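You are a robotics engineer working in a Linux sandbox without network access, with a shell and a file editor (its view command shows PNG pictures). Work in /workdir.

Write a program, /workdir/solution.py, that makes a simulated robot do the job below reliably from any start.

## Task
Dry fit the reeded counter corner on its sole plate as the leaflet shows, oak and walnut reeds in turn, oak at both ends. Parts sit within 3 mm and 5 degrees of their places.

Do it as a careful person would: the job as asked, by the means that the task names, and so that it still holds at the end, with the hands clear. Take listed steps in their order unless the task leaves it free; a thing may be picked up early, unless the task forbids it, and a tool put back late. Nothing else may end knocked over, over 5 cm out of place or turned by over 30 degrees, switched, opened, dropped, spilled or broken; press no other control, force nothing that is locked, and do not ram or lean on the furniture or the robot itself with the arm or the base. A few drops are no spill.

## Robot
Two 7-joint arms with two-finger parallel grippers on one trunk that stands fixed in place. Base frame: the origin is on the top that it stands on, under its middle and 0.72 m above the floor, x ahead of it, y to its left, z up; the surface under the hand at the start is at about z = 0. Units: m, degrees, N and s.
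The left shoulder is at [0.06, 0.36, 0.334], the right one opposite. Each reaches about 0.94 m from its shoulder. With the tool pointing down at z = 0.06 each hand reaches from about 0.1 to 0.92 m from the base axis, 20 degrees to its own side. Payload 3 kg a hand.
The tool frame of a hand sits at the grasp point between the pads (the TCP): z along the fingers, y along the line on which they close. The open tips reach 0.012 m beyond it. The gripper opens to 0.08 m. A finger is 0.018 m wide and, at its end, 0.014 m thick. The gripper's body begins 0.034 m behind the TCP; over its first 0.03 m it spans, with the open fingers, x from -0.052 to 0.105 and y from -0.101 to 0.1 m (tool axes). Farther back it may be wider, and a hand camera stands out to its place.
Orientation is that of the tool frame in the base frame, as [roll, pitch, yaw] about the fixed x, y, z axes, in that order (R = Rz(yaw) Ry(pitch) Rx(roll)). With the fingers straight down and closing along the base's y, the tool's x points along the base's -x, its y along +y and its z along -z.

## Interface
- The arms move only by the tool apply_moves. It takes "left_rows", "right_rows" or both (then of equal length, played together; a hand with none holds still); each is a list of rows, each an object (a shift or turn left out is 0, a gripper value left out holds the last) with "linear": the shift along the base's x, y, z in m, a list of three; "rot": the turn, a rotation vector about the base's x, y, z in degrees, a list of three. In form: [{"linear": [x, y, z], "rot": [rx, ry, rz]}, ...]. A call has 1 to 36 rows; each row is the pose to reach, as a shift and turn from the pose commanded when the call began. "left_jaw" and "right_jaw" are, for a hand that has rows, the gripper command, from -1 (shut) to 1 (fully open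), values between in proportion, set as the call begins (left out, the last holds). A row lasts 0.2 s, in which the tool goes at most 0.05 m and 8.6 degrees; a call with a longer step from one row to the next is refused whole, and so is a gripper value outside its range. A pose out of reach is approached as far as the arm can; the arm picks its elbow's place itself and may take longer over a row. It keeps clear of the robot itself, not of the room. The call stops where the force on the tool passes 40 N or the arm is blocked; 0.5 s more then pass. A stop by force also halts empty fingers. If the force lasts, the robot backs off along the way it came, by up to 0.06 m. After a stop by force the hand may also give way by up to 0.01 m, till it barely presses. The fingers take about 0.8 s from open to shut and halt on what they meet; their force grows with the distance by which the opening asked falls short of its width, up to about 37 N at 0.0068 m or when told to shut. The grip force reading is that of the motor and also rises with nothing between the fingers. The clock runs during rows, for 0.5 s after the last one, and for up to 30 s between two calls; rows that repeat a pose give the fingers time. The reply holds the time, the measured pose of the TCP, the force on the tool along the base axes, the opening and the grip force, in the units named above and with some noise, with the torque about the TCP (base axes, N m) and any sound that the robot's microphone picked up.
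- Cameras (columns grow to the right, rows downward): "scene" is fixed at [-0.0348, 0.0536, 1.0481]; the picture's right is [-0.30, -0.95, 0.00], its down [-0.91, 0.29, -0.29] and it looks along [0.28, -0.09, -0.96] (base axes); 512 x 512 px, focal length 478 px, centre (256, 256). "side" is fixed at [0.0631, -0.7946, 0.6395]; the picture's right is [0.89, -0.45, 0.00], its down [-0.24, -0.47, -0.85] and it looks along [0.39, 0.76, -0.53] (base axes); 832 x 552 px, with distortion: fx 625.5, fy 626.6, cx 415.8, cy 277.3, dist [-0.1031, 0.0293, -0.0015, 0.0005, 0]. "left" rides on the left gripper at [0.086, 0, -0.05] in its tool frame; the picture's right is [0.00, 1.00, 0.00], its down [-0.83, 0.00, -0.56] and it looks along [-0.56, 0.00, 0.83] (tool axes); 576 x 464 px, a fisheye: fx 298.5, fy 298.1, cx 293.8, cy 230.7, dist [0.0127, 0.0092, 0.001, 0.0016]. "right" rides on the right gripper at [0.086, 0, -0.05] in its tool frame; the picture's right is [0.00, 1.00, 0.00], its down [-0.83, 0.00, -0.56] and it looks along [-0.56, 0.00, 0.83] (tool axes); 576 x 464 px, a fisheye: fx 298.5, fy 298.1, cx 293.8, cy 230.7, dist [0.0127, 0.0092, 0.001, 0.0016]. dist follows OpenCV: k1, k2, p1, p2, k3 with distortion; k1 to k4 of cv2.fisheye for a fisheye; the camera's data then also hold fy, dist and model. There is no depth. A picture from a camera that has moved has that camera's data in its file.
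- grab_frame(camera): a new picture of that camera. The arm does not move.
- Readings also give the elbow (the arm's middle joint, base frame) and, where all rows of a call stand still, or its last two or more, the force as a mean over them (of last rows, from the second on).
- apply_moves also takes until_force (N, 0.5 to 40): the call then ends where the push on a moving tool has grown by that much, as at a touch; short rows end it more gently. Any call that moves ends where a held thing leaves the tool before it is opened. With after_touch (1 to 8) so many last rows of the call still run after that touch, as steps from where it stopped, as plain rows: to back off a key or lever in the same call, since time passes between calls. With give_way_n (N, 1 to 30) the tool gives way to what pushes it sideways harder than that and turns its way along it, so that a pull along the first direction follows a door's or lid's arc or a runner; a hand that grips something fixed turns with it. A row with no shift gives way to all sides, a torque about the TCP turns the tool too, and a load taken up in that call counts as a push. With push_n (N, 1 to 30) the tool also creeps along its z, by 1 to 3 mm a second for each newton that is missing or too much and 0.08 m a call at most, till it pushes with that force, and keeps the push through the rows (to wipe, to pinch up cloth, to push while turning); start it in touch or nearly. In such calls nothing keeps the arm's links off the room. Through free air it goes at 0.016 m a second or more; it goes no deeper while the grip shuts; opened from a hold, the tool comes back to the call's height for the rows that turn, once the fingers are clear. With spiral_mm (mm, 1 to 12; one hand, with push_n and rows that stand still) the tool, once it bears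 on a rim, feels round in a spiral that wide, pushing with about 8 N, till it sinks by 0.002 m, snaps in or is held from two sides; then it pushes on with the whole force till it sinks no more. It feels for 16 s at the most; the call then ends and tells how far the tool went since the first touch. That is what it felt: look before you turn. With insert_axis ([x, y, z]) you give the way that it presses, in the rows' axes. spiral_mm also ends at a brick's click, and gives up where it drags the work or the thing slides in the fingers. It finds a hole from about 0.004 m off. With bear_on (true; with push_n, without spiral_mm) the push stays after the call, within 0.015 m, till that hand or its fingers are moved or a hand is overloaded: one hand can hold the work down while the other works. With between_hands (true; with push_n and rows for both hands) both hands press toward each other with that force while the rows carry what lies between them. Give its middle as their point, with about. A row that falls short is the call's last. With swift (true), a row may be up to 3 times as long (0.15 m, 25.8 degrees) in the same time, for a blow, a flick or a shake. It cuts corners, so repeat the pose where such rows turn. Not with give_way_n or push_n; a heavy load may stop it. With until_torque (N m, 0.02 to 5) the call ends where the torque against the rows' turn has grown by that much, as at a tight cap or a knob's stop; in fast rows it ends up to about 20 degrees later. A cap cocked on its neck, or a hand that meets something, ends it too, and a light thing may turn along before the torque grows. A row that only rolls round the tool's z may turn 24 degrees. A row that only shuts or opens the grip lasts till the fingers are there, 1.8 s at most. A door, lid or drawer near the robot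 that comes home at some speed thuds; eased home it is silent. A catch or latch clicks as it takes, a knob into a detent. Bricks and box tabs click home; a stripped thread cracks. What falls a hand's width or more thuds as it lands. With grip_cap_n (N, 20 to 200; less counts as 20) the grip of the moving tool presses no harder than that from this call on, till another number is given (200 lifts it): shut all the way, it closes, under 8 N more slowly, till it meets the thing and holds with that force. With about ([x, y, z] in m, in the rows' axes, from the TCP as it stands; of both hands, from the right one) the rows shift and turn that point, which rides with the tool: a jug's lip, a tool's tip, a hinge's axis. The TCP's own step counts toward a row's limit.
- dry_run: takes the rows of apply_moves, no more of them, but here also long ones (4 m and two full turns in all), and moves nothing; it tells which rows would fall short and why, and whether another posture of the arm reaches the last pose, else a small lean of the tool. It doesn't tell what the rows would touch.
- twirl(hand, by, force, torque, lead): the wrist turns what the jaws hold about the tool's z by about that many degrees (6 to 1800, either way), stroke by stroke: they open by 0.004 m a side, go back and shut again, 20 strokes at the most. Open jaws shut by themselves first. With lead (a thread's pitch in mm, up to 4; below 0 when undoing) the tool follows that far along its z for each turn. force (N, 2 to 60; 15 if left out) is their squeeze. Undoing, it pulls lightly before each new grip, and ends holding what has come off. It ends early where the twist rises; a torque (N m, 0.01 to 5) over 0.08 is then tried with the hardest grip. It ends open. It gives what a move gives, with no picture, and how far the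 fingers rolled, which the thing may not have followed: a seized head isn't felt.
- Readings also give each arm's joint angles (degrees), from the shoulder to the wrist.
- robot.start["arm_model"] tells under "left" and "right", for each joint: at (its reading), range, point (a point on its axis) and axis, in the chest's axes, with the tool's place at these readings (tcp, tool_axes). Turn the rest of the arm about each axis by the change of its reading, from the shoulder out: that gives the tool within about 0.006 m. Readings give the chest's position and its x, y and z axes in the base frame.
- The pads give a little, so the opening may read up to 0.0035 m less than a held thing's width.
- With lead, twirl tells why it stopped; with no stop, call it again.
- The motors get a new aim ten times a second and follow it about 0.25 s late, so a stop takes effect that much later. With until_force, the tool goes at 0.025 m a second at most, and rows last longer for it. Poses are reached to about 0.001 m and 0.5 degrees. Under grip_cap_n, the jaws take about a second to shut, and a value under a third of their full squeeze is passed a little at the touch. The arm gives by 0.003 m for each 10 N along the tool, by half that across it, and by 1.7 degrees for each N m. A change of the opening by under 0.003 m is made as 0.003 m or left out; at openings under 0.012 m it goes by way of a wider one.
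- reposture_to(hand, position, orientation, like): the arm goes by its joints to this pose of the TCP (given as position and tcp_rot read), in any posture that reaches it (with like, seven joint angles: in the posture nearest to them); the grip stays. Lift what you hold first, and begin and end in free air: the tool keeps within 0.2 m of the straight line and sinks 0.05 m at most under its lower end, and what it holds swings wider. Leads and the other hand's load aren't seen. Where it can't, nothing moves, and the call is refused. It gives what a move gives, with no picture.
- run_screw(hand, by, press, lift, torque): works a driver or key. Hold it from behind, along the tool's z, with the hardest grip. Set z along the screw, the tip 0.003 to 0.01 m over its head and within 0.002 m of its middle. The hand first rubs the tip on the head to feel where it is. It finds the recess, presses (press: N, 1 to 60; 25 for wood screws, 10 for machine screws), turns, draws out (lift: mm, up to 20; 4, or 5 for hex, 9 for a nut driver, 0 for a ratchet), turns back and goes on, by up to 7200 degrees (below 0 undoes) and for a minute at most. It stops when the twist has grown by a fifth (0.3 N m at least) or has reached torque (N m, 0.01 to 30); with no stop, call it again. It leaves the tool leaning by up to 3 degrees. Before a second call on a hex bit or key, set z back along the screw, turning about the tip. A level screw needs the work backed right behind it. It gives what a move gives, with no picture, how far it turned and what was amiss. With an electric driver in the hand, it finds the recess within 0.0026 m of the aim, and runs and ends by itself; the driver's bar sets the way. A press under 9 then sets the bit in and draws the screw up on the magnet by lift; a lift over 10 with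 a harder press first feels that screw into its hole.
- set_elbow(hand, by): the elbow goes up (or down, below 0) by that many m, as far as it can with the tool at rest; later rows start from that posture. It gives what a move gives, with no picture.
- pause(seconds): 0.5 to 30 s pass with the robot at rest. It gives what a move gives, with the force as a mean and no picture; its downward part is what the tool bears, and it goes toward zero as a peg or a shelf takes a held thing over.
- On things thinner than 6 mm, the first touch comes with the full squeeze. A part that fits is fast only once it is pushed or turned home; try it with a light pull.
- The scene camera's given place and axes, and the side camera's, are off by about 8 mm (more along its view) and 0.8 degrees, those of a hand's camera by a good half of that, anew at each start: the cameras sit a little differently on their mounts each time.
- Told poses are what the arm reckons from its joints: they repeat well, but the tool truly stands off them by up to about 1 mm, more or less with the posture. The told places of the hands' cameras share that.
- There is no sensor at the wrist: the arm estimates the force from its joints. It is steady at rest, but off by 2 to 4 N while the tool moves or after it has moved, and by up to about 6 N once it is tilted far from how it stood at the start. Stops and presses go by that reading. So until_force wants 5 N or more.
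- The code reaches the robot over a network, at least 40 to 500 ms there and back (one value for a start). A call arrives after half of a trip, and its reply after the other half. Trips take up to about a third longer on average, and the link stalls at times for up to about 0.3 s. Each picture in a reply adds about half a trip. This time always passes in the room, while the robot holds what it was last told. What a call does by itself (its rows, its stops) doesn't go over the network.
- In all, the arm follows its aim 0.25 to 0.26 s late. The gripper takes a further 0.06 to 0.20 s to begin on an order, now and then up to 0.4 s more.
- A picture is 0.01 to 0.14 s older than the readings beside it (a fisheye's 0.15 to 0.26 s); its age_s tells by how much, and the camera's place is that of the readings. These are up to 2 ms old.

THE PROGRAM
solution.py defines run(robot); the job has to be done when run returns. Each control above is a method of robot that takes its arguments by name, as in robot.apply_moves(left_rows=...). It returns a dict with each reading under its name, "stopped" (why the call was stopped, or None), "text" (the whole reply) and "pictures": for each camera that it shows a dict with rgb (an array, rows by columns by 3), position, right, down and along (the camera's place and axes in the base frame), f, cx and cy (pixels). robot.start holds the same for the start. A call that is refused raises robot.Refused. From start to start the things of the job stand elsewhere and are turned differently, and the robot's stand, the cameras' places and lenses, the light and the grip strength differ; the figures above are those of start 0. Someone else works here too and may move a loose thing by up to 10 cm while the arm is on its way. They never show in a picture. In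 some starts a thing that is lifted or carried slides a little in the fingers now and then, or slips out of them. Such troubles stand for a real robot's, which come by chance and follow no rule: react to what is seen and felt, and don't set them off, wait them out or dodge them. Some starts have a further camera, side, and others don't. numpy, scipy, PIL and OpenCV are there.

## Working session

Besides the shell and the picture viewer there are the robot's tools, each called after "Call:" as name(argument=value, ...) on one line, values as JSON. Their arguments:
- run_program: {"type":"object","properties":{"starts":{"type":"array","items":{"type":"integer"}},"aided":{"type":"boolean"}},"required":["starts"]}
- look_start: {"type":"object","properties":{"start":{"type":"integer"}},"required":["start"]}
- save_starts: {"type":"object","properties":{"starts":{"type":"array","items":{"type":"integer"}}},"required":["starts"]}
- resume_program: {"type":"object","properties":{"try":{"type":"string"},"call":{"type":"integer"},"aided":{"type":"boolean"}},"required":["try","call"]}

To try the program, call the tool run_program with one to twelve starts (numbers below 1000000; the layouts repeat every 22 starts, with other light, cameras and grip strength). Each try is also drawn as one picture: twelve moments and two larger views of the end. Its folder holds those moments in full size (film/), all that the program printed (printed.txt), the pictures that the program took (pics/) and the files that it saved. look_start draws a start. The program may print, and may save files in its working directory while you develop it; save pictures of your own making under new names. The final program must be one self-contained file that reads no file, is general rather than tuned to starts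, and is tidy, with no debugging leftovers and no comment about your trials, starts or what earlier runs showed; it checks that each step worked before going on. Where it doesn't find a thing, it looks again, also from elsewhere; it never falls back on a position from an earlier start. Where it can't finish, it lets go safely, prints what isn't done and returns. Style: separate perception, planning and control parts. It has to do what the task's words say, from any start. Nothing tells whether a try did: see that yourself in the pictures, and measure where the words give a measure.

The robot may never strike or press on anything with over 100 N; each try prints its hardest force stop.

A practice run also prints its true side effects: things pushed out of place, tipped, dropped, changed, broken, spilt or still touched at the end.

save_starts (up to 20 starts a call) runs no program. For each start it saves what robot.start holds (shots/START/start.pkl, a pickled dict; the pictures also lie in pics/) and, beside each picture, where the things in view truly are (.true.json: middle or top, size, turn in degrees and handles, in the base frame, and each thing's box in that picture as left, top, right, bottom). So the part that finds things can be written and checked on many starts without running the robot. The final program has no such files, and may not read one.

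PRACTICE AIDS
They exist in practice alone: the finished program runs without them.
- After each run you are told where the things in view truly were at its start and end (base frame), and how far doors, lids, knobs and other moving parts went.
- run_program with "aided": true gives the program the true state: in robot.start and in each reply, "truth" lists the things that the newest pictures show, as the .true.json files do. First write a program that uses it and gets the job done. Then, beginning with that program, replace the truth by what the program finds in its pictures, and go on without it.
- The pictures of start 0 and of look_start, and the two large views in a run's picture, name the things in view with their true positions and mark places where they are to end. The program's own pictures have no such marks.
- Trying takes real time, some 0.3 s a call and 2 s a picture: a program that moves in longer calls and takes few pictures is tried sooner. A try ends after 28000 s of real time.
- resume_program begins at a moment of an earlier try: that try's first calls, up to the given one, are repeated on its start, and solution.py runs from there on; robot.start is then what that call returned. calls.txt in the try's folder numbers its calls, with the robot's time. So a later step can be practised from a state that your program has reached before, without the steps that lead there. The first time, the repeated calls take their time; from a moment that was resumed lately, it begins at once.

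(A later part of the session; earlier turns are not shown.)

```bash
cd /workdir && cat src/70_job.py && cat src/50_transfer.py
```

```text
# =============================================================================
# The job
# =============================================================================

class Job:
    """Works through the leaflet's steps and picks up again after mishaps."""

    # The effort, in steps, that may be spent on one part, and what a survey counts for.
    PATIENCE, SURVEY_EFFORT = 40, 6

    def __init__(self, robot):
        self.robot, self.room = robot, Room()
        self.rig = Rig(robot, self.room)
        self.scout, self.fitter = Scout(self.rig, self.room), Fitter(self.rig, self.room)
        self.planner = Planner(self.room, lambda hand, obstacles: self.rig.space(self.rig.arms[hand], obstacles))
        self.arm = self.rig.arms["left"]
        self.effort = self.detours = self.setbacks = self.written_off = 0
        self.doubt = None

    def _forgive(self):
        """Let the hands try again where they have failed."""
        for arm in self.rig.arms.values():
            arm.barred.clear()

    def _survey(self):
        """Look over the bench; parts that this brings no trace of are not sought again before they are due."""
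        missing = self.room.missing()
        self.effort += self.SURVEY_EFFORT
        self._forgive()
        self.scout.survey()
        if self.room.surveyed and self.room.missing() >= missing:
            self.written_off = self.room.missing()

    def _deliver(self, placing):
        if self.fitter.deliver(self.arm, placing):
            self.detours, self.setbacks = self.detours + 1, 0

    def _unload(self, to_slot):
        """Find a place for a load whose plan has failed."""
        arm = self.arm
        placing = self.setbacks < 6 and self.planner.placing(arm.hand, arm.load, arm.opening, to_slot)
        if placing:
            self._deliver(placing)
        else:
            self.doubt, self.setbacks = self.fitter.let_down(arm), 0

    def _carry_out(self, move):
        self.arm = self.rig.arms[move.hand]
        if move.placing is None:
            self.detours += 1
            self.fitter.push(self.arm, move)
        elif self.fitter.fetch(self.arm, move):
            self.setbacks = 0
            self._deliver(move.placing)

    def _step(self):
        """Do what is most pressing."""
        self.arm.rise()
        if self.arm.load:
            self._unload(to_slot=self.setbacks < 2)
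        elif self.doubt is not None:
            place, self.doubt = self.doubt, None
            self.scout.look_around(place)
        else:
            move = self.room.missing() <= self.written_off and self.planner.next_move(self.arm.hand, self.detours)
            if move:
                self._carry_out(move)
            else:
                self._survey()

    def _attempt(self, action, *arguments):
        """Do something; after a mishap, note where to look again."""
        try:
            action(*arguments)
        except (Mishap, self.robot.Refused) as mishap:
            print(f"Setback: {mishap}.")
            self.setbacks += 1
            if getattr(mishap, "place", None) is not None:
                self.doubt = mishap.place

    def work(self):
        for arm in self.rig.arms.values():
            self._attempt(arm.glide, (raised(arm.tool, max(0.0, 0.38 - arm.tool[2, 3])), 0.2))
        fewest = len(SLOTS)
        while self.room.open_slots() and self.effort < self.PATIENCE:
            self.effort += 1
            self._attempt(self._step)
            if len(self.room.open_slots()) < fewest:
                fewest, self.effort, self.detours = len(self.room.open_slots()), 0, 0
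                self.written_off = min(self.written_off, self.room.missing())
                self._forgive()

    def withdraw(self):
        """Set down what is still held and take the hands clear."""
        for _ in range(8):
            self._attempt(self.arm.rise)
            if self.arm.load:
                self._attempt(self._unload, False)
        for arm in self.rig.arms.values():
            self._attempt(self.rig.rest, arm)

    def report(self):
        undone = [slot.shape.name for slot in self.room.open_slots()]
        print("Not fitted: " + ", ".join(undone) + "." if undone else "The corner is dry fitted.")


def run(robot):
    job = Job(robot)
    try:
        job.work()
    finally:
        job.withdraw()
        job.report()
# =============================================================================
# Planning: grips and goals
# =============================================================================

# How far from its end a bar is held, in millimetres, each with its cost.
UPRIGHT_DEPTHS = {STUD: ((22, 0), (14, 0.8), (2, 3)), DOWEL: ((6, 0), (0, 1), (-5, 3)),
                  **dict.fromkeys(REEDS, ((12, 0), (2, 1.5)))}
LYING_DEPTHS = {STUD: ((28, 0), (40, 0.7), (51, 1.5), (5, 4), (70, 4)), DOWEL: ((5, 0), (9, 1), (14, 2)),
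                **dict.fromkeys(REEDS, ((12, 0), (25, 0.7), (40, 1.5), (55, 2.5), (80, 4)))}
# Ways to come down with open jaws, the roomiest first: the gap to the thing, the berth to others, the cost.
APPROACHES = ((10 * MM, 6 * MM, 0.0), (6 * MM, 4 * MM, 0.6), (4 * MM, 2 * MM, 1.8), (2.5 * MM, 0.7 * MM, 4.5))
PAD_HALF_WIDTH = 9 * MM
PUSH_GAP = 5 * MM


@dataclass
class Grip:
    """Where the tool takes a thing. `load` is the thing in the tool's frame, its z toward the end that is to be up.

    A `rough` grip is only good for moving the thing to where there is more room.
    """
    tool: np.ndarray
    load: Thing
    width: float
    opening: float = 0.0
    cost: float = 0.0
    rough: bool = False


def pad_reach(degrees):
    """How far the pads stand out from the TCP along a direction that is so many degrees off the fingers'."""
    return FINGER_TIP * abs(np.cos(np.radians(degrees))) + PAD_HALF_WIDTH * abs(np.sin(np.radians(degrees)))


def arc_grips(thing):
    for angle, spin, lean in itertools.product(range(-35, 36, 5), (0, 180), (0, 15, -15, 30, -30)):
        spot = on_arc((ARC_INNER + ARC_OUTER) / 2, angle, 3.5 * MM + pad_reach(lean))
        tool = spot @ turn("z", spin) @ turn("y", lean) @ TOOL_DOWN
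        yield Grip(thing.pose @ tool, thing.at(inverse(tool)), ARC_OUTER - ARC_INNER,
                   cost=(angle / 14) ** 2 + abs(lean) / 8 + 2.0 * (tool[2, 0] < -0.1))


def bar_holds(thing, breadth):
    """Offset, depth, lean and cost of the holds on a bar that is so broad across the jaws."""
    if thing.lying:
        for (depth, cost), lean in itertools.product(LYING_DEPTHS[thing.shape], range(-90, 91, 15)):
            offset = np.sign(lean) * max(0.0, pad_reach(90 - lean) + 2.2 * MM - breadth / 2)
            yield offset, depth * MM, lean, cost + abs(lean) / 45
    else:
        small = thing.shape is DOWEL
        offsets, leans = (0, 3, -3, 5, -5) if small else (0,), list(range(-45, 46, 15)) + [55, -55] * small
        for (depth, cost), lean, offset in itertools.product(UPRIGHT_DEPTHS[thing.shape], leans, offsets):
            yield (offset + small * lean / 10) * MM, depth * MM, lean, cost + abs(lean) / 8 + offset ** 2 / 7


def bar_grips(thing):
    shape = thing.shape
    for frame in (thing.pose, thing.pose @ turn("x", 180)):
        level = np.degrees(np.arctan2(frame[2, 1], frame[2, 0]))
        spins = (0, 90, 180, 270) if not shape.round else (level, level + 180) if thing.lying else range(0, 360, 15)
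        for spin in spins if frame[2, 2] > -0.7 else ():
            sideways = not shape.round and spin % 180 > 0
            breadth, width = shape.size[1::-1] if sideways else shape.size[:2]
            for offset, depth, lean, cost in bar_holds(thing, breadth):
                hold = shift(offset, 0, shape.size[2] / 2 - depth) @ turn("y", lean) @ TOOL_DOWN
                tool = frame @ turn("z", spin) @ hold
                by_tenon = sideways and depth < 8 * MM
                if by_tenon and depth + pad_reach(lean) > TENON_LENGTH - 1.5 * MM:
                    continue
                if tool[2, 2] < -0.55 and abs(tool[2, 1]) < 0.6:
                    yield Grip(tool, thing.at(inverse(hold) @ turn("z", 90 * sideways)),
                               TENON_WIDTH if by_tenon else width, cost=cost + 1.5 * (sideways and not thing.lying))


def pinches(thing):
    """Rough grips on a lying dowel, endwise or aslant."""
    flat = pose(thing.middle) @ turn("z", heading(thing.pose, 2))
    for spin, lean in itertools.product(range(0, 360, 15), (0, 15, -15, 25, -25, 45, -45)):
        along, across = np.abs([np.sin(np.radians(spin)), np.cos(np.radians(spin))])
        for offset in () if along < 0.1 else (0,) if across > 0.3 else (0, 3, -3, 6, -6):
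            tool = (flat @ turn("z", spin) @ shift(offset * MM, 0, pad_reach(lean) + 2.2 * MM - DOWEL_WIDTH / 2)
                    @ turn("y", lean) @ TOOL_DOWN)
            tool = pose(-FINGER_TIP / 2 * tool[:3, 2] * (1, 1, 0)) @ tool
            yield Grip(tool, thing.at(inverse(tool) @ flat @ turn("y", 90)), along * DOWEL_LENGTH + across * DOWEL_WIDTH,
                       cost=4 + 2 * across + abs(lean) / 15 + offset ** 2 / 18, rough=True)


def shoulder_grips(thing):
    """Rough grips on a lying stud, lengthwise between its shoulders: beside the tenons or above them."""
    clear, flat = TENON_WIDTH / 2 + 2 * MM, abs(thing.pose[2, 1]) > 0.7
    for spin, side, lean in itertools.product((90, -90), (1, -1), (0, 15, 28)):
        aside = clear + pad_reach(90 - lean) if flat else FINGER_TIP * np.sin(np.radians(lean))
        above = pad_reach(lean) + (2.2 * MM - thing.shape.size[1] / 2 if flat else clear)
        tool = (pose(thing.middle) @ turn("z", heading(thing.pose, 2) + spin) @ shift(side * aside, 0, above)
                @ turn("y", side * lean) @ TOOL_DOWN)
        yield Grip(tool, thing.at(inverse(tool) @ thing.pose), STUD_LENGTH - 2 * TENON_LENGTH,
                   cost=4 + lean / 15, rough=True)


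def all_grips(thing):
    if thing.shape in ARCS:
        return list(arc_grips(thing))
    rough = {DOWEL: pinches, STUD: shoulder_grips}.get(thing.shape)
    return list(bar_grips(thing)) + list(rough(thing) if rough and lean_of(thing.pose) > 80 else ())


def shortfall(tool, load, width, opening, berth, obstacles):
    """How far above a tool pose the hand has to stop, with its jaws on the load as well as open."""
    own = load.boxes.placed(tool)
    return 0.8 * MM + max(PALM.placed(tool).landing(obstacles + own, berth + 3 * MM) + 3 * MM,
                          (fingers(width) + fingers(opening)).placed(tool).landing(obstacles, berth),
                          fingers(opening).placed(tool).landing(own.grown(-0.5 * MM), 0.0))


def hand_with(load):
    return PALM + fingers(JAW_OPEN) + load.boxes


def rise_for(tool, load):
    """How far the tool has to go up for the hand and its load to clear what stands on the bench."""
    return max(30 * MM, TRAVEL_HEIGHT - hand_with(load).placed(tool).lowest().min())


def is_covered(room, thing):
    """Whether something is in the way of lifting a thing straight up."""
    bored = ARCS + (RACK,) if thing.shape in BARS and lean_of(thing.pose) < 30 else ()
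    above = [other for other in room.others(thing) if other.shape not in bored and not other.slot]
    return thing.boxes.grown(-3 * MM).landing(boxes_of(above), 0.0) > 4 * MM


def clear_grips(room, thing, limit):
    """The grips on a thing that the hand has room for and that cost less than a limit, the best first."""
    obstacles = room.without(thing).obstacles()
    grips = [] if is_covered(room, thing) else all_grips(thing)
    queue = sorted((grip.cost, k, 0) for k, grip in enumerate(grips))
    while queue and queue[0][0] < limit:
        cost, k, level = heapq.heappop(queue)
        grip, (gap, berth, _) = grips[k], APPROACHES[level]
        opening = min(JAW_OPEN, grip.width + 2 * gap)
        if shortfall(grip.tool, grip.load, grip.width, opening, berth, obstacles) <= 0:
            yield replace(grip, opening=opening, cost=cost)
        elif level + 1 < len(APPROACHES):
            heapq.heappush(queue, (grip.cost + APPROACHES[level + 1][2], k, level + 1))


def slot_goals(room, load):
    """For each open slot of a load that nothing loose lies over, the part in it in each of its equal turns."""
    shape, clutter = load.shape, boxes_of(room.loose())
    turns = (0,) if shape in ARCS else range(0, 360, 30 if shape.round else 180)
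    for slot in room.next_slots():
        part = room.seated(slot)
        if slot.shape is shape and part.boxes.landing(clutter, 2 * MM) <= 0:
            yield [Thing(shape, part.pose @ turn("z", a), slot) for a in turns]


def bench_goals(room, load, lying=False, avoid=Boxes()):
    """For each of the roomiest spots of the bench, the load set down there in many turns.
    An arc may also be laid on an empty rack."""
    shape, (_, far, right, left) = load.shape, room.bench(0.16)
    obstacles = room.obstacles() + boxes_of(room.seated(slot) for slot in SLOTS) + avoid
    spots = lattice(np.arange(0.2, far, 0.02), np.arange(right, left, 0.02), [0.02])
    low, high = (obstacles.distances(spots + z * UP).min(1) for z in (0.0, 0.04))
    ranges = length(spots[:, None, :2] - SHOULDERS)
    merit = (np.minimum(low, 0.12 if shape in ARCS else 0.07) + np.minimum(high, 0.12)
             - 0.7 * np.abs(ranges - ranges.clip(0.3, 0.8)).sum(1) - 0.06 * length(spots - room.plate.middle))
    attitudes = [shift(-STUD_RADIUS) if shape in ARCS else EYE]
    if lying:
        attitudes = [turn("y", side) @ turn("z", roll) for side in (90, -90) for roll in ((0,) if shape.round else (0, 90))]
    chosen = []
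    for spot in spots[np.argsort(-merit)[:300]]:
        if len(chosen) < 8 and all(length(spot - other) > 0.05 for other in chosen):
            chosen.append(spot)
            goals = [Thing(shape, pose(spot) @ turn("z", a) @ b) for a in range(0, 360, 30) for b in attitudes]
            goals = [goal.at(raised(goal.pose, -goal.boxes.lowest().min())) for goal in goals]
            yield [goal for goal in goals if goal.boxes.landing(obstacles, 22 * MM) < 1 * MM]
    for rack in room.of(RACK) if shape in ARCS else ():
        goals = [Thing(shape, rack.pose @ turn("z", a) @ shift(-STUD_RADIUS, 0, RACK_HEIGHT)) for a in (90, -90)]
        yield [goal for goal in goals if goal.boxes.landing(obstacles, 15 * MM) < 1 * MM]


def nudged(room, part, along, out):
    """A seated part's pose, moved along the sole plate's arc and out from its centre."""
    centre = room.plate.pose
    outward = unit((part.middle - centre[:3, 3]) * (1, 1, 0))
    return pose(out * outward) @ centre @ turn("z", np.degrees(along / STUD_RADIUS)) @ inverse(centre) @ part.pose


def sidestep(room, load, tool, width):
    """The nearest tool pose, on the same level, from which a load can rise past the robot's trunk."""
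    obstacles, middle = room.obstacles(), pose(tool[:3, 3])
    options = sorted(itertools.product(np.arange(0, 0.08, 0.008), range(0, 360, 20), (0, 8, -8, 16, -16)),
                     key=lambda option: option[0] + abs(option[2]) / 500)
    for distance, bearing, angle in options:
        end = middle @ turn("z", bearing) @ shift(distance) @ turn("z", angle - bearing) @ inverse(middle) @ tool
        if load.boxes.placed(end).landing(TRUNK, 1 * MM) < 5 * MM:
            way = [between(tool, end, share) for share in (0.25, 0.5, 0.75, 1.0)]
            if not distance + abs(angle) or (load.boxes + PALM + fingers(width)).placed(way).gap(obstacles) > -1 * MM:
                return end
    return tool


@dataclass
class Push:
    """The fingertips, set down as one of the grips, go along `way`; the thing is expected to move by `slide`."""
    grips: list
    way: np.ndarray
    slide: np.ndarray

    def track(self, tool):
        """The tool poses along the push."""
        return np.array([pose(share * self.way) @ tool for share in np.linspace(0, 1, 2 + int(length(self.way) / 0.015))])


def push_faces(thing):
    """Frames at the spots where a thing can be pushed, with x pointing into it; each with the spread of the
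    fingertips and the degrees by which the push may stray from that direction."""
    if thing.shape in ARCS:
        ground, strays = pose(thing.pose[:3, 3] * (1, 1, 0)) @ turn("z", heading(thing.pose)), (0, 20, -20)
        walls = [ground @ shift(ARC_INNER), ground @ shift(ARC_OUTER) @ turn("z", 180)]
        ends = [ground @ on_arc((ARC_INNER + ARC_OUTER) / 2, side * ARC_HALF_ANGLE) @ turn("z", 90 + 90 * side)
                for side in (1, -1)]
        return [(wall, 60 * MM, strays) for wall in walls] + [(end, 0.0, strays) for end in ends]
    ground = pose(thing.middle * (1, 1, 0)) @ turn("z", heading(thing.pose, 2))
    faces = [(ground @ turn("z", a) @ shift(-thing.shape.size[2] / 2), 0.0, (0, 12, -12, 20, -20, 30, -30))
             for a in (0, 180)]
    faces += [(ground @ turn("z", a), 0.0 if thing.shape is DOWEL else 45 * MM, (0,)) for a in (90, -90)]
    if thing.shape in REEDS:
        faces += [(ground @ shift(end) @ turn("z", a), 0.0, (0,)) for end in (45 * MM, -45 * MM) for a in (90, -90)]
    return faces


def trailed(thing, spot, way):
    """How a thing slides on the bench when one spot of it is moved along a way and friction holds back the rest."""
    spread = 0.075 if thing.shape in ARCS else 0.28 * thing.shape.size[2]
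    lever, angle = (spot - thing.middle) * (1, 1, 0), 0.0
    for _ in range(8):
        angle += np.degrees(cross(carry(turn("z", angle), lever), way / 8)[2] / (dot(lever, lever) + spread ** 2))
    return pose(spot + way) @ turn("z", angle) @ pose(-spot)


def is_free(tools, opening, obstacles):
    """Whether the empty hand has room to come down to each of the tool poses."""
    return (PALM.placed(tools).landing(obstacles, 5 * MM) < -4 * MM
            and fingers(opening).placed(tools).landing(obstacles, 2 * MM) < -2 * MM)


def pushers(thing, face, spread, obstacles):
    """Grips that put the fingertips just above the bench, a little behind a thing that is to be pushed."""
    downward = raised(turn("y", 90) @ inverse(face), 1.0)
    target, spins = thing.boxes.placed(downward), (0, 180) if spread else (0, 180, 90, 270)
    for aside, lean, spin in itertools.product((0, 5, -5), (0, 15, -15, 28, -28, 50, -50), spins):
        tool = turn("z", spin) @ turn("y", lean) @ TOOL_DOWN
        tool = face @ pose(-FINGER_TIP * tool[:3, 2] * (1, 1, 0) + (0, aside * MM, pad_reach(lean) + 2.5 * MM)) @ tool
        touch = fingers(spread).placed(downward @ tool).landing(target, 0.0)
        start = pose(-(touch + PUSH_GAP) * face[:3, 0]) @ tool
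        if PALM.placed(downward @ tool).landing(target, 3 * MM) < touch - 5 * MM and is_free(start, spread, obstacles):
            yield Grip(start, thing.at(inverse(start) @ thing.pose), spread, spread)


def pushes(room, thing):
    """The pushes that a thing has room for, the shortest first."""
    obstacles, (near, far, right, left) = room.without(thing).obstacles(), room.bench(0.1)
    found = []
    for face, spread, strays in push_faces(thing):
        grips = list(pushers(thing, face, spread, obstacles))
        for stray in strays if grips else ():
            for distance in np.arange(0.02, 0.3, 0.015):
                way = distance * (face @ turn("z", stray))[:3, 0]
                slide = pose(way) if thing.shape.round and not stray else trailed(thing, face[:3, 3], way)
                if abs(heading(slide)) > 28 or thing.boxes.grown(-3 * MM).placed(slide).gap(obstacles) < 0:
                    break
                x, y, _ = carry(slide, thing.middle)
                if near < x < far and right < y < left:
                    found.append(Push(grips, way + PUSH_GAP * unit(way), slide))
    return sorted(found, key=lambda push: length(push.way))


# =============================================================================
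# Planning: the next move
# =============================================================================

# Limits to the cost of a move.
EASY, AWKWARD, LAST_RESORT = 4.5, 7.0, 15.0


@dataclass
class Placing:
    """How a load is set down. `goal` is the thing as it is to end up."""
    goal: Thing
    opening: float
    reach: Reach
    cost: float


@dataclass
class Move:
    """A thing is taken and carried to its placing, or else pushed along the bench."""
    thing: Thing
    grip: Grip
    hand: str
    reach: Reach
    placing: Placing = None
    push: Push = None


class Planner:
    """Chooses which part to move next, by which hand and grip, and where to."""

    def __init__(self, room, space_for):
        self.room, self.space_for = room, space_for
        self.hands = HANDS
        self.within_reach = set()

    def _placing(self, space, room, load, width, goal_sets, limit):
        """The best way to set a load down, within the first set of goals that offers an easy one."""
        best = None
        for goals in goal_sets(room, load):
            options = []
            for goal in goals:
                tool, drop = goal.pose @ inverse(load.pose), goal.slot.drop if goal.slot else 0.0
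                for gap, berth, cost in APPROACHES[1:3] if tool[2, 2] < 0.1 else ():
                    opening = min(JAW_OPEN, width + 2 * gap)
                    short = max(0.0, shortfall(tool, load, width, opening, berth, space.obstacles))
                    if short <= drop:
                        options.append((cost - 0.6 + short / (drop + MM), raised(tool, short), goal, opening))
                        break
            for cost, tool, goal, opening in sorted(options, key=lambda option: option[0]):
                if best and best.cost < cost + 0.1:
                    break
                reach = space.descent(tool, rise_for(tool, load), limit)
                if reach and (not best or cost + reach.cost < best.cost):
                    best = Placing(goal, opening, reach, cost + reach.cost)
            if best and best.cost < 1.5:
                break
        return best

    def _transfer(self, room, thing, goal_sets, limit):
        """The best move that carries a thing to one of the goals for less than a limit."""
        rest = room.without(thing)
        spaces = {hand: self.space_for(hand, rest.obstacles()) for hand in self.hands}
        best, placings = None, {}
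        for grip in clear_grips(room, thing, limit):
            if grip.rough and goal_sets is slot_goals:
                continue
            for rank, (hand, space) in enumerate(spaces.items()):
                key, cost = (hand, grip.load.pose.round(4).tobytes()), grip.cost + 0.3 * rank
                if placings.get(key, True) is None or cost + (placings[key].cost if key in placings else 0) >= limit:
                    continue
                reach = space.descent(grip.tool, rise_for(grip.tool, grip.load), limit)
                if reach and key not in placings:
                    placings[key] = self._placing(space, rest, grip.load, grip.width, goal_sets, limit)
                if reach and placings[key] and cost + reach.cost + placings[key].cost < limit:
                    best = Move(thing, grip, hand, reach, placings[key])
                    limit = cost + reach.cost + placings[key].cost - 0.2
            if grip.cost >= limit:
                break
        return best

    def _to_bench(self, thing, limit, avoid=Boxes()):
        """A move that sets a thing down somewhere else, upright if that can be done."""
        def elsewhere(lying, room, load):
            for goals in bench_goals(room, load, lying, avoid):
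                yield [goal for goal in goals if mismatch(goal, thing) > 30 * MM]

        return first(self._transfer(self.room, thing, partial(elsewhere, lying), limit)
                     for lying in sorted({False, thing.lying}))

    def _pushing(self, room, thing, push, limit):
        """The move that makes a push, if a hand has room for it."""
        obstacles = room.without(thing).obstacles()
        for grip in push.grips:
            tools = push.track(grip.tool)
            for hand in self.hands if is_free(tools, grip.opening, obstacles) else ():
                space = self.space_for(hand, obstacles)
                reach, end = (space.descent(tool, rise_for(tool, grip.load), limit) for tool in tools[[0, -1]])
                if reach and end and np.abs(reach.joints - end.joints).max() < 1.5:
                    return Move(thing, grip, hand, reach, push=push)
        return None

    def _freeing(self, room, thing, berth, around, limit):
        """A move that pushes a thing to where a plain grip keeps a berth from the boxes around."""
        spaces = [self.space_for(hand, around) for hand in self.hands]
        plain = sorted(all_grips(thing), key=lambda grip: grip.cost + lean_of(grip.tool) / 20)[:16]

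        def frees(push, grip):
            tool, opening = push.slide @ grip.tool, min(JAW_OPEN, grip.width + 2 * berth)
            return (PALM.placed(tool).landing(around, berth) < 0
                    and shortfall(tool, grip.load, grip.width, opening, berth, around) <= 0
                    and any(space.descent(tool, 0.15, 3.0) for space in spaces))

        return first(self._pushing(room, thing, push, limit) for push in pushes(room, thing)
                     if any(frees(push, grip) for grip in plain))

    def _push_moves(self, thing, limit):
        """Pushes, or None for each that can't be made, that bring a thing to where it can be taken: with ample
        room, with just enough, after a second push, or once the other loose things are gone."""
        room = self.room
        obstacles = room.without(thing).obstacles()
        for berth in (14 * MM, 6 * MM):
            yield self._freeing(room, thing, berth, obstacles, limit)
        for push in pushes(room, thing):
            moved = thing.at(push.slide @ thing.pose)
            if self._freeing(Room(room.others(thing) + [moved], True), moved, 10 * MM, obstacles, limit):
                yield self._pushing(room, thing, push, limit)
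        yield self._freeing(room, thing, 8 * MM, room.without(*room.loose()).obstacles(), limit)

    def _push(self, thing, limit):
        """A move that pushes a thing, if it lies flat on the bench, toward where it can be taken."""
        flat = lean_of(thing.pose) > 80 if thing.shape in BARS else lean_of(thing.pose) < 5
        if flat and not is_covered(self.room, thing) and thing.boxes.lowest().min() < 5 * MM:
            return first(self._push_moves(thing, limit))
        return None

    def _unblock(self, thing, limit):
        """A move that takes another loose thing out of a thing's way."""
        others = [other for other in self.room.loose() if other is not thing]
        bare = self.room.without(*others)
        move = self._transfer(bare, thing, slot_goals, limit) or self._transfer(bare, thing, bench_goals, limit)
        if not move:
            return None
        load, goal = move.grip.load, move.placing.goal
        swept = hand_with(load).placed([move.grip.tool] + [goal.pose @ inverse(load.pose)] * bool(goal.slot))
        blockers = [other for other in others if swept.landing(other.boxes, 6 * MM) > 2 * MM]
        return first(self._to_bench(other, limit, swept) or self._push(other, limit) for other in blockers)

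    def _will_be_shut_in(self, thing):
        """Whether the growing corner will leave too little room to take a thing that lies close to it."""
        gap = thing.boxes.gap(self.room.plate.boxes, 0.15)
        if gap >= 0.15 or thing in self.within_reach:
            return False
        later = self.room.when_due(thing.shape)
        spaces = [self.space_for(hand, later.without(thing).obstacles()) for hand in self.hands]
        if gap > 8 * MM and any(space.descent(grip.tool, rise_for(grip.tool, grip.load), 3.0)
                                for grip in clear_grips(later, thing, 2.5) for space in spaces):
            self.within_reach.add(thing)
        return thing not in self.within_reach

    def _remedy(self, thing, limit, detours):
        """A move that makes a thing easier to take; each detour in a row tries another kind first."""
        remedies = [self._to_bench, self._unblock] + [self._push] * (limit >= LAST_RESORT)
        return first(remedy(thing, limit) for remedy in (remedies[::-1] if detours % 3 == 2 else remedies))

    def _moves(self, detours):
        """Moves, or None for each that can't be made, in the order of their merit."""
        room = self.room
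        loose = sorted(room.loose(), key=lambda thing: thing.boxes.gap(room.plate.boxes, 0.6) - thing.lying)
        due = [thing for thing in loose if thing.shape is room.next_slots()[0].shape]
        urgent = list(filter(self._will_be_shut_in, loose)) if detours < 8 else []
        for things in [[thing] for thing in urgent if thing not in due] + [[t for t in urgent if t in due], due]:
            for limit in (EASY + detours / 2, AWKWARD + detours / 2, LAST_RESORT):
                for thing in filter(due.__contains__, things):
                    yield self._transfer(room, thing, slot_goals, limit)
                for thing in things:
                    yield self._remedy(thing, limit, detours)

    def next_move(self, busy, detours):
        """The next move, or None. `busy` is the hand at work; after detours, more awkward moves will do."""
        self.hands = sorted(HANDS, key=lambda hand: hand != busy)
        move = first(self._moves(detours))
        if move and move.placing:
            self.within_reach.add(move.placing.goal)
        return move

    def placing(self, hand, load, width, to_slot):
        """How to set down what a hand holds, as it holds it: in its slot if that is asked for, else on the bench."""
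        space = self.space_for(hand, self.room.obstacles())
        choices = [slot_goals] * to_slot + [bench_goals] + [partial(bench_goals, lying=True)] * (load.shape in BARS)
        return first(self._placing(space, self.room, load, width, goal_sets, limit)
                     for goal_sets in choices for limit in (EASY, LAST_RESORT))
```

```bash
cd /workdir && cat exp_cling.py; cat hook_dev.py; cat t31.py; cat st.py; ls runs | tail -20
```

```text
import numpy as np
ORDER = ['y-', 'x', 'twist', 'press', 'y+', 'shake']
def run(robot):
    st = {}
    def mv(rows, rot=None, **k):
        r = robot.apply_moves(right_rows=[{"linear": list(x), "rot": list(rot[i]) if rot else [0, 0, 0]} for i, x in enumerate(rows)], **k)
        st['z'] = r['right_position'][2]
        print(np.round(r['right_position'], 4), r['right_ft_force'], r['right_grip_width'], r['stopped'] and r['stopped'][:20])
    def see():
        r = robot.grab_frame(camera='right')
        s = [(t['centre'], t['tilt'], t['yaw']) for t in r['truth'] if 'stud' in t['name'] and t['centre'][0] > .35]
        print('   ', s); return s[0][0][2] > 0.056
    def ramp(v, n): return [tuple(np.array(v) * (k + 1) / n) for k in range(n)] + [tuple(v)]
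    mv([(0, 0, 0)] * 6, right_jaw=0.43)
    for s in ORDER:
        print(s)
        mv(ramp((0, 0, 0.0803 - st['z'] - (0.012 if s == 'press' else 0.005)), 8))
        if s == 'y-': mv(ramp((0, -0.006, 0), 4))
        if s == 'y+': mv(ramp((0, 0.008, 0), 4))
        if s == 'x': mv(ramp((0.008, 0, 0), 4))
        if s == 'twist': mv([(0, 0, 0)] * 5, rot=ramp((0, 0, 15), 4))
        mv(ramp((0, 0, 0.016), 4))
        if s == 'shake': mv([(0, 0, 0.05), (0, 0, 0.0), (0, 0, 0.05), (0, 0, 0.0), (0, 0, 0)], swift=True)
        if not see(): break


# ---- development hook ----
import pickle as _pk, time as _tm, os as _os, traceback as _tb, sys as _sys
np.set_printoptions(suppress=True, precision=2, linewidth=200)
_RESUME = None
_STOP = None
_PRELOAD = False
#CONFIG
_N = [0]; _RAW = []; _T0 = _tm.time(); _J = []
_LOG = open('log.txt', 'w')
def _log(*a):
    print('[%d %ds]' % (_N[0], _tm.time() - _T0), *a, file=_LOG, flush=True)
def _mm(frame): 
    t = untwist(frame); return np.r_[t[:3] * 1e3, np.degrees(t[3:])]
def _dd(a, b, mid=None):
    t = difference(a, b)
    if mid is not None: t[:3] = carry(b @ inverse(a), mid) - mid
    return np.r_[t[:3] * 1e3, np.degrees(t[3:])]
_SH = {s.name: s for s in list(STOCK) + [PLATE]}
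def _dump_things(ts): return [(t.shape.name, t.pose, SLOTS.index(t.slot) if t.slot else None) for t in ts]
def _load_things(ts): return [Thing(_SH[n], p, SLOTS[k] if k is not None else None) for n, p, k in ts]
class _Robot:
    def __init__(s, r):
        s.r = r; s.Refused = r.Refused; s.start = dict(r.start)
    def __getattr__(s, name):
        f = getattr(s.r, name)
        def g(**k):
            _N[0] += 1
            try: out = f(**k)
            except s.Refused as e:
                _log('REFUSED', name, str(e)[:200]); raise
            if name == 'apply_moves':
                h = 'left' if 'left_rows' in k else 'right'
                if out['stopped'] or 'until_force' in k or 'push_n' in k or 'short' in out['text']:
                    _log('   move', h, 'F', np.array(out[h + '_ft_force']), 'w %.1f' % (out[h + '_grip_width'] * 1e3), 'z %.1f' % (out[h + '_position'][2] * 1e3), 'stop:', out['stopped'], ' | '.join(l[:300] for l in out['text'].split('\n') if 'short' in l))
            elif out.get('stopped'): _log('   ', name, 'stop:', out['stopped'])
            if name == 'grab_frame': s.last = out['pictures'][k['camera']]; s.truth = out.get('truth')
            return out
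        return g
def _wrap(owner, name, after):
    f = getattr(owner, name) if not isinstance(owner, dict) else owner[name]
    def g(*a, **k):
        t = _tm.time(); out = f(*a, **k); after(out, _tm.time() - t, *a, **k); return out
    if isinstance(owner, dict): owner[name] = g
    else: setattr(owner, name, g)
def _saw(view, dt, rig, arm):
    tag = _sys._getframe(2).f_code.co_name; view.no = len(_RAW); _RAW.append(1)
    _pk.dump(dict(tag=tag, call=_N[0], hand=arm.hand, rgb=rig.robot.last, opening=arm.opening, robot=(view.robot.frames, view.robot.halves), error=arm.lens.error, bench=arm.lens.bench_colour,
                  things=_dump_things(rig.room.things), load=_dump_things([arm.load] if arm.load else []), truth=rig.robot.truth), open('view%03d.pkl' % view.no, 'wb'))
_wrap(Rig, 'look', _saw)
_wrap(Planner, 'next_move', lambda m, dt, *a: _log('PLAN %.0fs' % dt, m and '%s %s %s -> %s cost %.1f/%.1f/%.1f lean %d open %d' % (m.hand, m.thing.shape.name, m.thing.middle * 1e3, 'push %s' % (m.push.way * 1e3).round() if not m.placing else 'slot%d' % SLOTS.index(m.placing.goal.slot) if m.placing.goal.slot else m.placing.goal.middle * 1e3, m.grip.cost, m.reach.cost, m.placing.cost if m.placing else 0, lean_of(m.grip.tool), m.grip.opening * 1e3)))
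_NONE = [0]
_wrap(Planner, 'next_move', lambda m, dt, *a: _NONE.__setitem__(0, _NONE[0] + (m is None)))
_wrap(globals(), 'fit_load', lambda f, dt, v, l: _log('  load v%d' % v.no, _mm(f.pose @ inverse(l.pose)), 'sup %.2f n %d' % (f.support, f.count)))
_wrap(globals(), 'guide_offset', lambda o, dt, v, g, b: _log('  guide', None if o is None else _dd(g.pose, o @ g.pose, g.middle)))
_wrap(globals(), 'examine', lambda f, dt, vs, t, *a: _sys._getframe(2).f_code.co_name in ('_spot', '_check') and _log('  ', _sys._getframe(2).f_code.co_name, t.shape.name, 'v%d' % vs[-1].no, _dd(t.pose, f.pose, t.middle), 'sup %.2f n %d' % (f.support, f.count)))
_wrap(globals(), 'is_seated', lambda f, dt, v, p, b: _log('  seat v%d' % v.no, f))
_wrap(Arm, 'set_jaws', lambda f, dt, a, o: _sys._getframe(2).f_code.co_name == '_sink' and a.opening > .005 and _log('  SINK', a.opening))
_wrap(Scout, '_recount', lambda o, dt, s, *a: _log('RECOUNT %.0fs lacking' % dt, {k.name: s.room.lacking(k) for k in STOCK if s.room.lacking(k)}))
_sw = Arm.swing; _SWINGS = open('swings.pkl', 'wb')
def _sw2(arm, joints):
    e = dict(call=_N[0] + 1, hand=arm.hand, start=arm.joints, goal=joints, other=_J[0].rig.other(arm).joints, ok=False, load=bool(arm.load))
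    try:
        e['ok'] = _sw(arm, joints); return e['ok']
    finally:
        if not e['ok']: _log('  SWING failed', np.degrees(joints).round(), np.degrees(arm.joints).round())
        e['end'] = arm.joints; _pk.dump(e, _SWINGS); _SWINGS.flush()
Arm.swing = _sw2
_mi = Mishap.__init__
def _mi2(s, *a): _mi(s, *a); _log('MISHAP', *a)
Mishap.__init__ = _mi2
_st = Job._step
def _st2(job):
    a = job.rig.arms
    _pk.dump(dict(things=_dump_things(job.room.things), surveyed=job.room.surveyed, tours=job.scout.tours, hand=job.arm.hand, doubt=job.doubt, start={k: v for k, v in job.robot.start.items() if k != 'pictures'},
                  arms={h: (x.lens and {k: v for k, v in x.lens.__dict__.items() if k != 'coarse_rays'}, x.bias, _dump_things([x.load] if x.load else [])) for h, x in a.items()}, offsets={h: x.offset for h, x in a.items()}, readings={k: v for k, v in job.arm.readings.items() if k != 'pictures'}), open('state%d.pkl' % _N[0], 'wb'))
    if _STOP and _STOP(job): job.effort = 999; return
    return _st(job)
Job._step = _st2
def run(robot):
    robot = _Robot(robot)
    if _RESUME:
        d = _pk.load(open('/workdir/runs/%s/state%d.pkl' % _RESUME, 'rb')); _N[0] = _RESUME[1]
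        robot.start = {**d['start'], **d['readings'], 'arm_model': d['start']['arm_model']}
    job = Job(robot); _J.append(job)
    if _PRELOAD:
        import glob
        for f in sorted(glob.glob('/workdir/pre/*.pkl')):
            d = _pk.load(open(f, 'rb'))
            if np.allclose(d['key'], robot.start['pictures']['scene']['position']): _log('preloaded', f); break
        else: d = None
    if _RESUME or _PRELOAD and d:
        job.room.things[:] = _load_things(d['things']); job.room.surveyed = d['surveyed']; job.scout.tours = d['tours']; job.arm = job.rig.arms[d['hand']]; job.doubt = d.get('doubt')
        for h, (lens, bias, load) in d['arms'].items():
            x = job.rig.arms[h]; x.lens = Lens.__new__(Lens); x.lens.__dict__.update(lens); x.lens.coarse_rays = x.lens.rays(np.stack(np.meshgrid(*[np.arange(0, n, 2) for n in x.lens.size]), -1)); x.offset = d.get('offsets', {}).get(h, EYE); x.bias = bias; x.load = first(_load_things(load))
    if _RESUME:
        _g = Arm.glide; _c = [2]
        def _skip(s, *a, **k):
            if _c[0] > 0: _c[0] -= 1; return False
            return _g(s, *a, **k)
        Arm.glide = _skip
    try:
        job.work(); job.withdraw(); job.report()
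    except Exception:
        _log(_tb.format_exc()); print(_tb.format_exc()[-600:])
    import resource; _log('END open', len(job.room.open_slots()), 'rss', resource.getrusage(0).ru_maxrss // 1024)
from plan import *
from t13 import simulate
for arg in sys.argv[1:]:
    job=near_state(arg); simulate(job.room,job.planner,arg)
from data import *
import sol
_SH = {s.name: s for s in list(STOCK) + [PLATE]}
def lt(ts): return [Thing(_SH[n], p, SLOTS[k] if k is not None else None) for n, p, k in ts]
def state(run, call):
    d=pickle.load(open(f'runs/{run}/state{call}.pkl','rb'))
    class R:
        start={**d['start'], **d['readings'], 'arm_model': d['start']['arm_model']}
        Refused=KeyError
        reposture_to=apply_moves=pause=None
    job=Job(R); job.room.things[:]=lt(d['things']); job.room.surveyed=d['surveyed']; job.arm=job.rig.arms[d['hand']]
    for h,(lens,bias,load) in d['arms'].items():
        x=job.rig.arms[h]; x.lens=Lens.__new__(Lens); x.lens.__dict__.update(lens or {}); x.bias=bias; x.load=first(lt(load))
    return job
_L={}
def view(run,no):
    e=pickle.load(open(f'runs/{run}/view{no:03d}.pkl','rb'))
    L=_L.setdefault((run,e['hand']),Lens(e['rgb'])); L.bench_colour=e['bench']
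    last=sorted(glob.glob(f'runs/{run}/state*.pkl'),key=lambda f:int(f.split('state')[-1][:-4]))[-1]
    lens=pickle.load(open(last,'rb'))['arms'][e['hand']][0]
    L.error=lens['error'] if lens else e['error']
    v=View(e['rgb'],L,e['opening'],Boxes(*e['robot'])[8:]); v.tag=e['tag']; v.hand=e['hand']; v.things=lt(e['things']); v.load=first(lt(e['load'])); v.truth=e['truth']; v.call=e['call']; v.no=no; v.opening=e['opening']
    return v
def swings(run):
    out=[]; f=open(f'runs/{run}/swings.pkl','rb')
    while True:
        try: out.append(pickle.load(f))
        except EOFError: return out
def near_state(arg):
    run,call=arg.split(':'); calls=[int(f.split('state')[-1][:-4]) for f in glob.glob(f'runs/{run}/state*.pkl')]
    job=state(run,min(calls,key=lambda n:abs(n-int(call))))
    for h in HANDS: job.arm.readings[h+'_joint angles']=np.degrees(REST)
    return job
024_start34
024_start36
024_start40
024_start41
024_start43
025_start44
025_start45
025_start46
025_start48
025_start53
025_start54
025_start55
025_start56
025_start58
025_start62
025_start63
025_start65
026_start54
027_start54
028_start54
```

```bash
cd /workdir && grep -h "Setback" runs/02[45]_*/printed.txt | sort | uniq -c | sort -rn | head -40; for r in runs/02[45]_*; do n=$(grep -c clung $r/printed.txt); [ $n -gt 0 ] && echo $r $n; done; grep -l clung runs/0[01]*/printed.txt
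```

```text
      6 Setback: the stud clung to the right hand.
      6 Setback: the cap is not where it was.
      5 Setback: the dowel is not where it was.
      4 Setback: the stud is not where it was.
      4 Setback: the right hand did not get where it was sent.
      3 Setback: the walnut reed slipped out of the left hand.
      3 Setback: the dowel slipped out of the right hand.
      3 Setback: the dowel does not seem to sit right.
      2 Setback: the top rib slipped out of the right hand.
      2 Setback: the stud slipped out of the right hand.
      2 Setback: the stud does not seem to sit right.
      2 Setback: the oak reed slipped out of the left hand.
      1 Setback: the dowel slipped out of the left hand.
runs/025_start54 6
```

```bash
cd /workdir && for r in 026 027 028; do echo == $r; cat runs/${r}_start54/printed.txt | cut -c1-200 | head -30; done; grep -n '^\[1[5-9][0-9] ' runs/025_start54/log.txt | cut -c1-200 | head -50
```

```text
== 026
[0.4394, -0.189, 0.0807] 0.0174
[ 0.4395 -0.189   0.0805] [1.2, -1.1, -2.7] 0.0283 0.1 None
    [([0.44, -0.185, 0.052], 3, 180.0)]
[ 0.4395 -0.189   0.0804] [1.2, -1.0, -2.8] 0.0575 0.0 None
    [([0.44, -0.171, 0.051], 3, 180.0)]
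[ 0.4396 -0.1889  0.0802] [1.2, -1.4, -0.1] 0.0575 0.3 None
[ 0.4399 -0.1885  0.08  ] [1.1, -1.1, 2.5] 0.0575 0.6 None
[ 0.4401 -0.188   0.0797] [0.1, -0.1, 7.2] 0.0575 0.1 None
[ 0.4402 -0.1878  0.0796] [0.0, 0.0, 9.7] 0.0575 0.6 None
    [([0.44, -0.17, 0.051], 4, 180.0)]
[ 0.4388 -0.1891  0.1044] [-0.2, -0.1, -1.6] 0.0575 0.1 None
    [([0.439, -0.171, 0.075], 3, 180.0)]
== 027
[0.4394, -0.189, 0.0807] [179.5, 0.8, 179.9]
[ 0.4402 -0.1884  0.0804] [-0.6, -2.1, 8.6] 0.0174 38.5 None
[ 0.4401 -0.1885  0.0804] [1.4, -1.2, -2.9] 0.0283 0.1 None
    [([0.44, -0.185, 0.052], 3, 180.0)]
[ 0.4401 -0.1885  0.0803] [1.4, -1.3, -3.0] 0.0575 0.1 None
    [([0.44, -0.171, 0.051], 3, 180.0)]
[ 0.4389 -0.1887  0.1062] [-0.1, 0.7, -1.5] 0.0575 0.0 None
    [([0.439, -0.171, 0.077], 3, 180.0)]
== 028
[ 0.4395 -0.189   0.0805] [1.0, -1.3, -2.8] 0.0575 None
y-
[ 0.4405 -0.1886  0.0798] [1.5, -0.3, 8.2] 0.0575 None
[ 0.4407 -0.1934  0.0799] [0.5, 1.2, 11.2] 0.0577 None
[ 0.4395 -0.1954  0.0913] [-0.3, 0.5, -1.1] 0.0575 None
    [([0.441, -0.175, 0.051], 1, 180.0)]
31:[151 953s]   load v32 [ 0.48  0.26 -0.45  0.13 -0.01  0.21] sup 0.89 n 132
32:[151 953s]   guide [ 0.54 -0.48 -0.05  0.02  0.    0.06]
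33:[154 963s]    move right F [-1.  -0.4 -0.7] w 17.4 z 97.2 stop: None 
34:[155 968s]    move right F [-0.3 -2.2  1.3] w 17.4 z 88.0 stop: stopped in row 4 (right hand): the force on the tool changed by as much as was asked; the commanded pose now lies on the row's line, 
35:[159 979s]   seat v33 True
36:[159 980s] PLAN 1s right stud [ 456.04 -614.32   51.  ] -> [ 440.   -189.58   51.  ] cost 0.0/0.0/0.0 lean 0 open 38
37:[162 993s]    _spot stud v34 [-0.46  0.25  0.   -0.    0.    0.21] sup 0.90 n 94
38:[165 1002s]    _spot stud v35 [ 0.14  0.08  0.   -0.    0.    0.09] sup 0.90 n 231
39:[167 1009s]    move right F [ 0.1  0.  -0.4] w 37.4 z 80.4 stop: None 
40:[173 1046s]   load v36 [-0.65  0.28  0.2   0.5   0.96 -0.02] sup 0.89 n 152
41:[174 1054s]    move right F [ 1.1 -1.  -1.5] w 17.4 z 80.8 stop: stopped in row 14 (right hand): the force on the tool changed by as much as was asked; the commanded pose now lies on the row's line
42:[178 1068s]    _check stud v37 [ 3.14  0.22  0.   -0.    0.   -6.25] sup 0.00 n 115
43:[179 1072s] MISHAP the stud clung to the right hand
44:[184 1089s]   load v38 [-0.06  0.03  0.04  0.16  0.11 -0.04] sup 0.89 n 152
45:[185 1096s]    move right F [-1.3 -0.4  0.7] w 17.4 z 80.9 stop: stopped in row 13 (right hand): the force on the tool changed by as much as was asked; the commanded pose now lies on the row's line
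46:[189 1108s]    _check stud v39 [-3.8  -1.93 -0.   -0.   -0.   -3.14] sup 0.00 n 115
47:[190 1113s] MISHAP the stud clung to the right hand
48:[195 1130s]   load v40 [ 0.17  0.01 -0.12  0.47 -0.12  0.03] sup 0.88 n 152
49:[196 1138s]    move right F [-0.3 -1.5  0.7] w 17.4 z 80.7 stop: stopped in row 12 (right hand): the force on the tool changed by as much as was asked; the commanded pose now lies on the row's line
```

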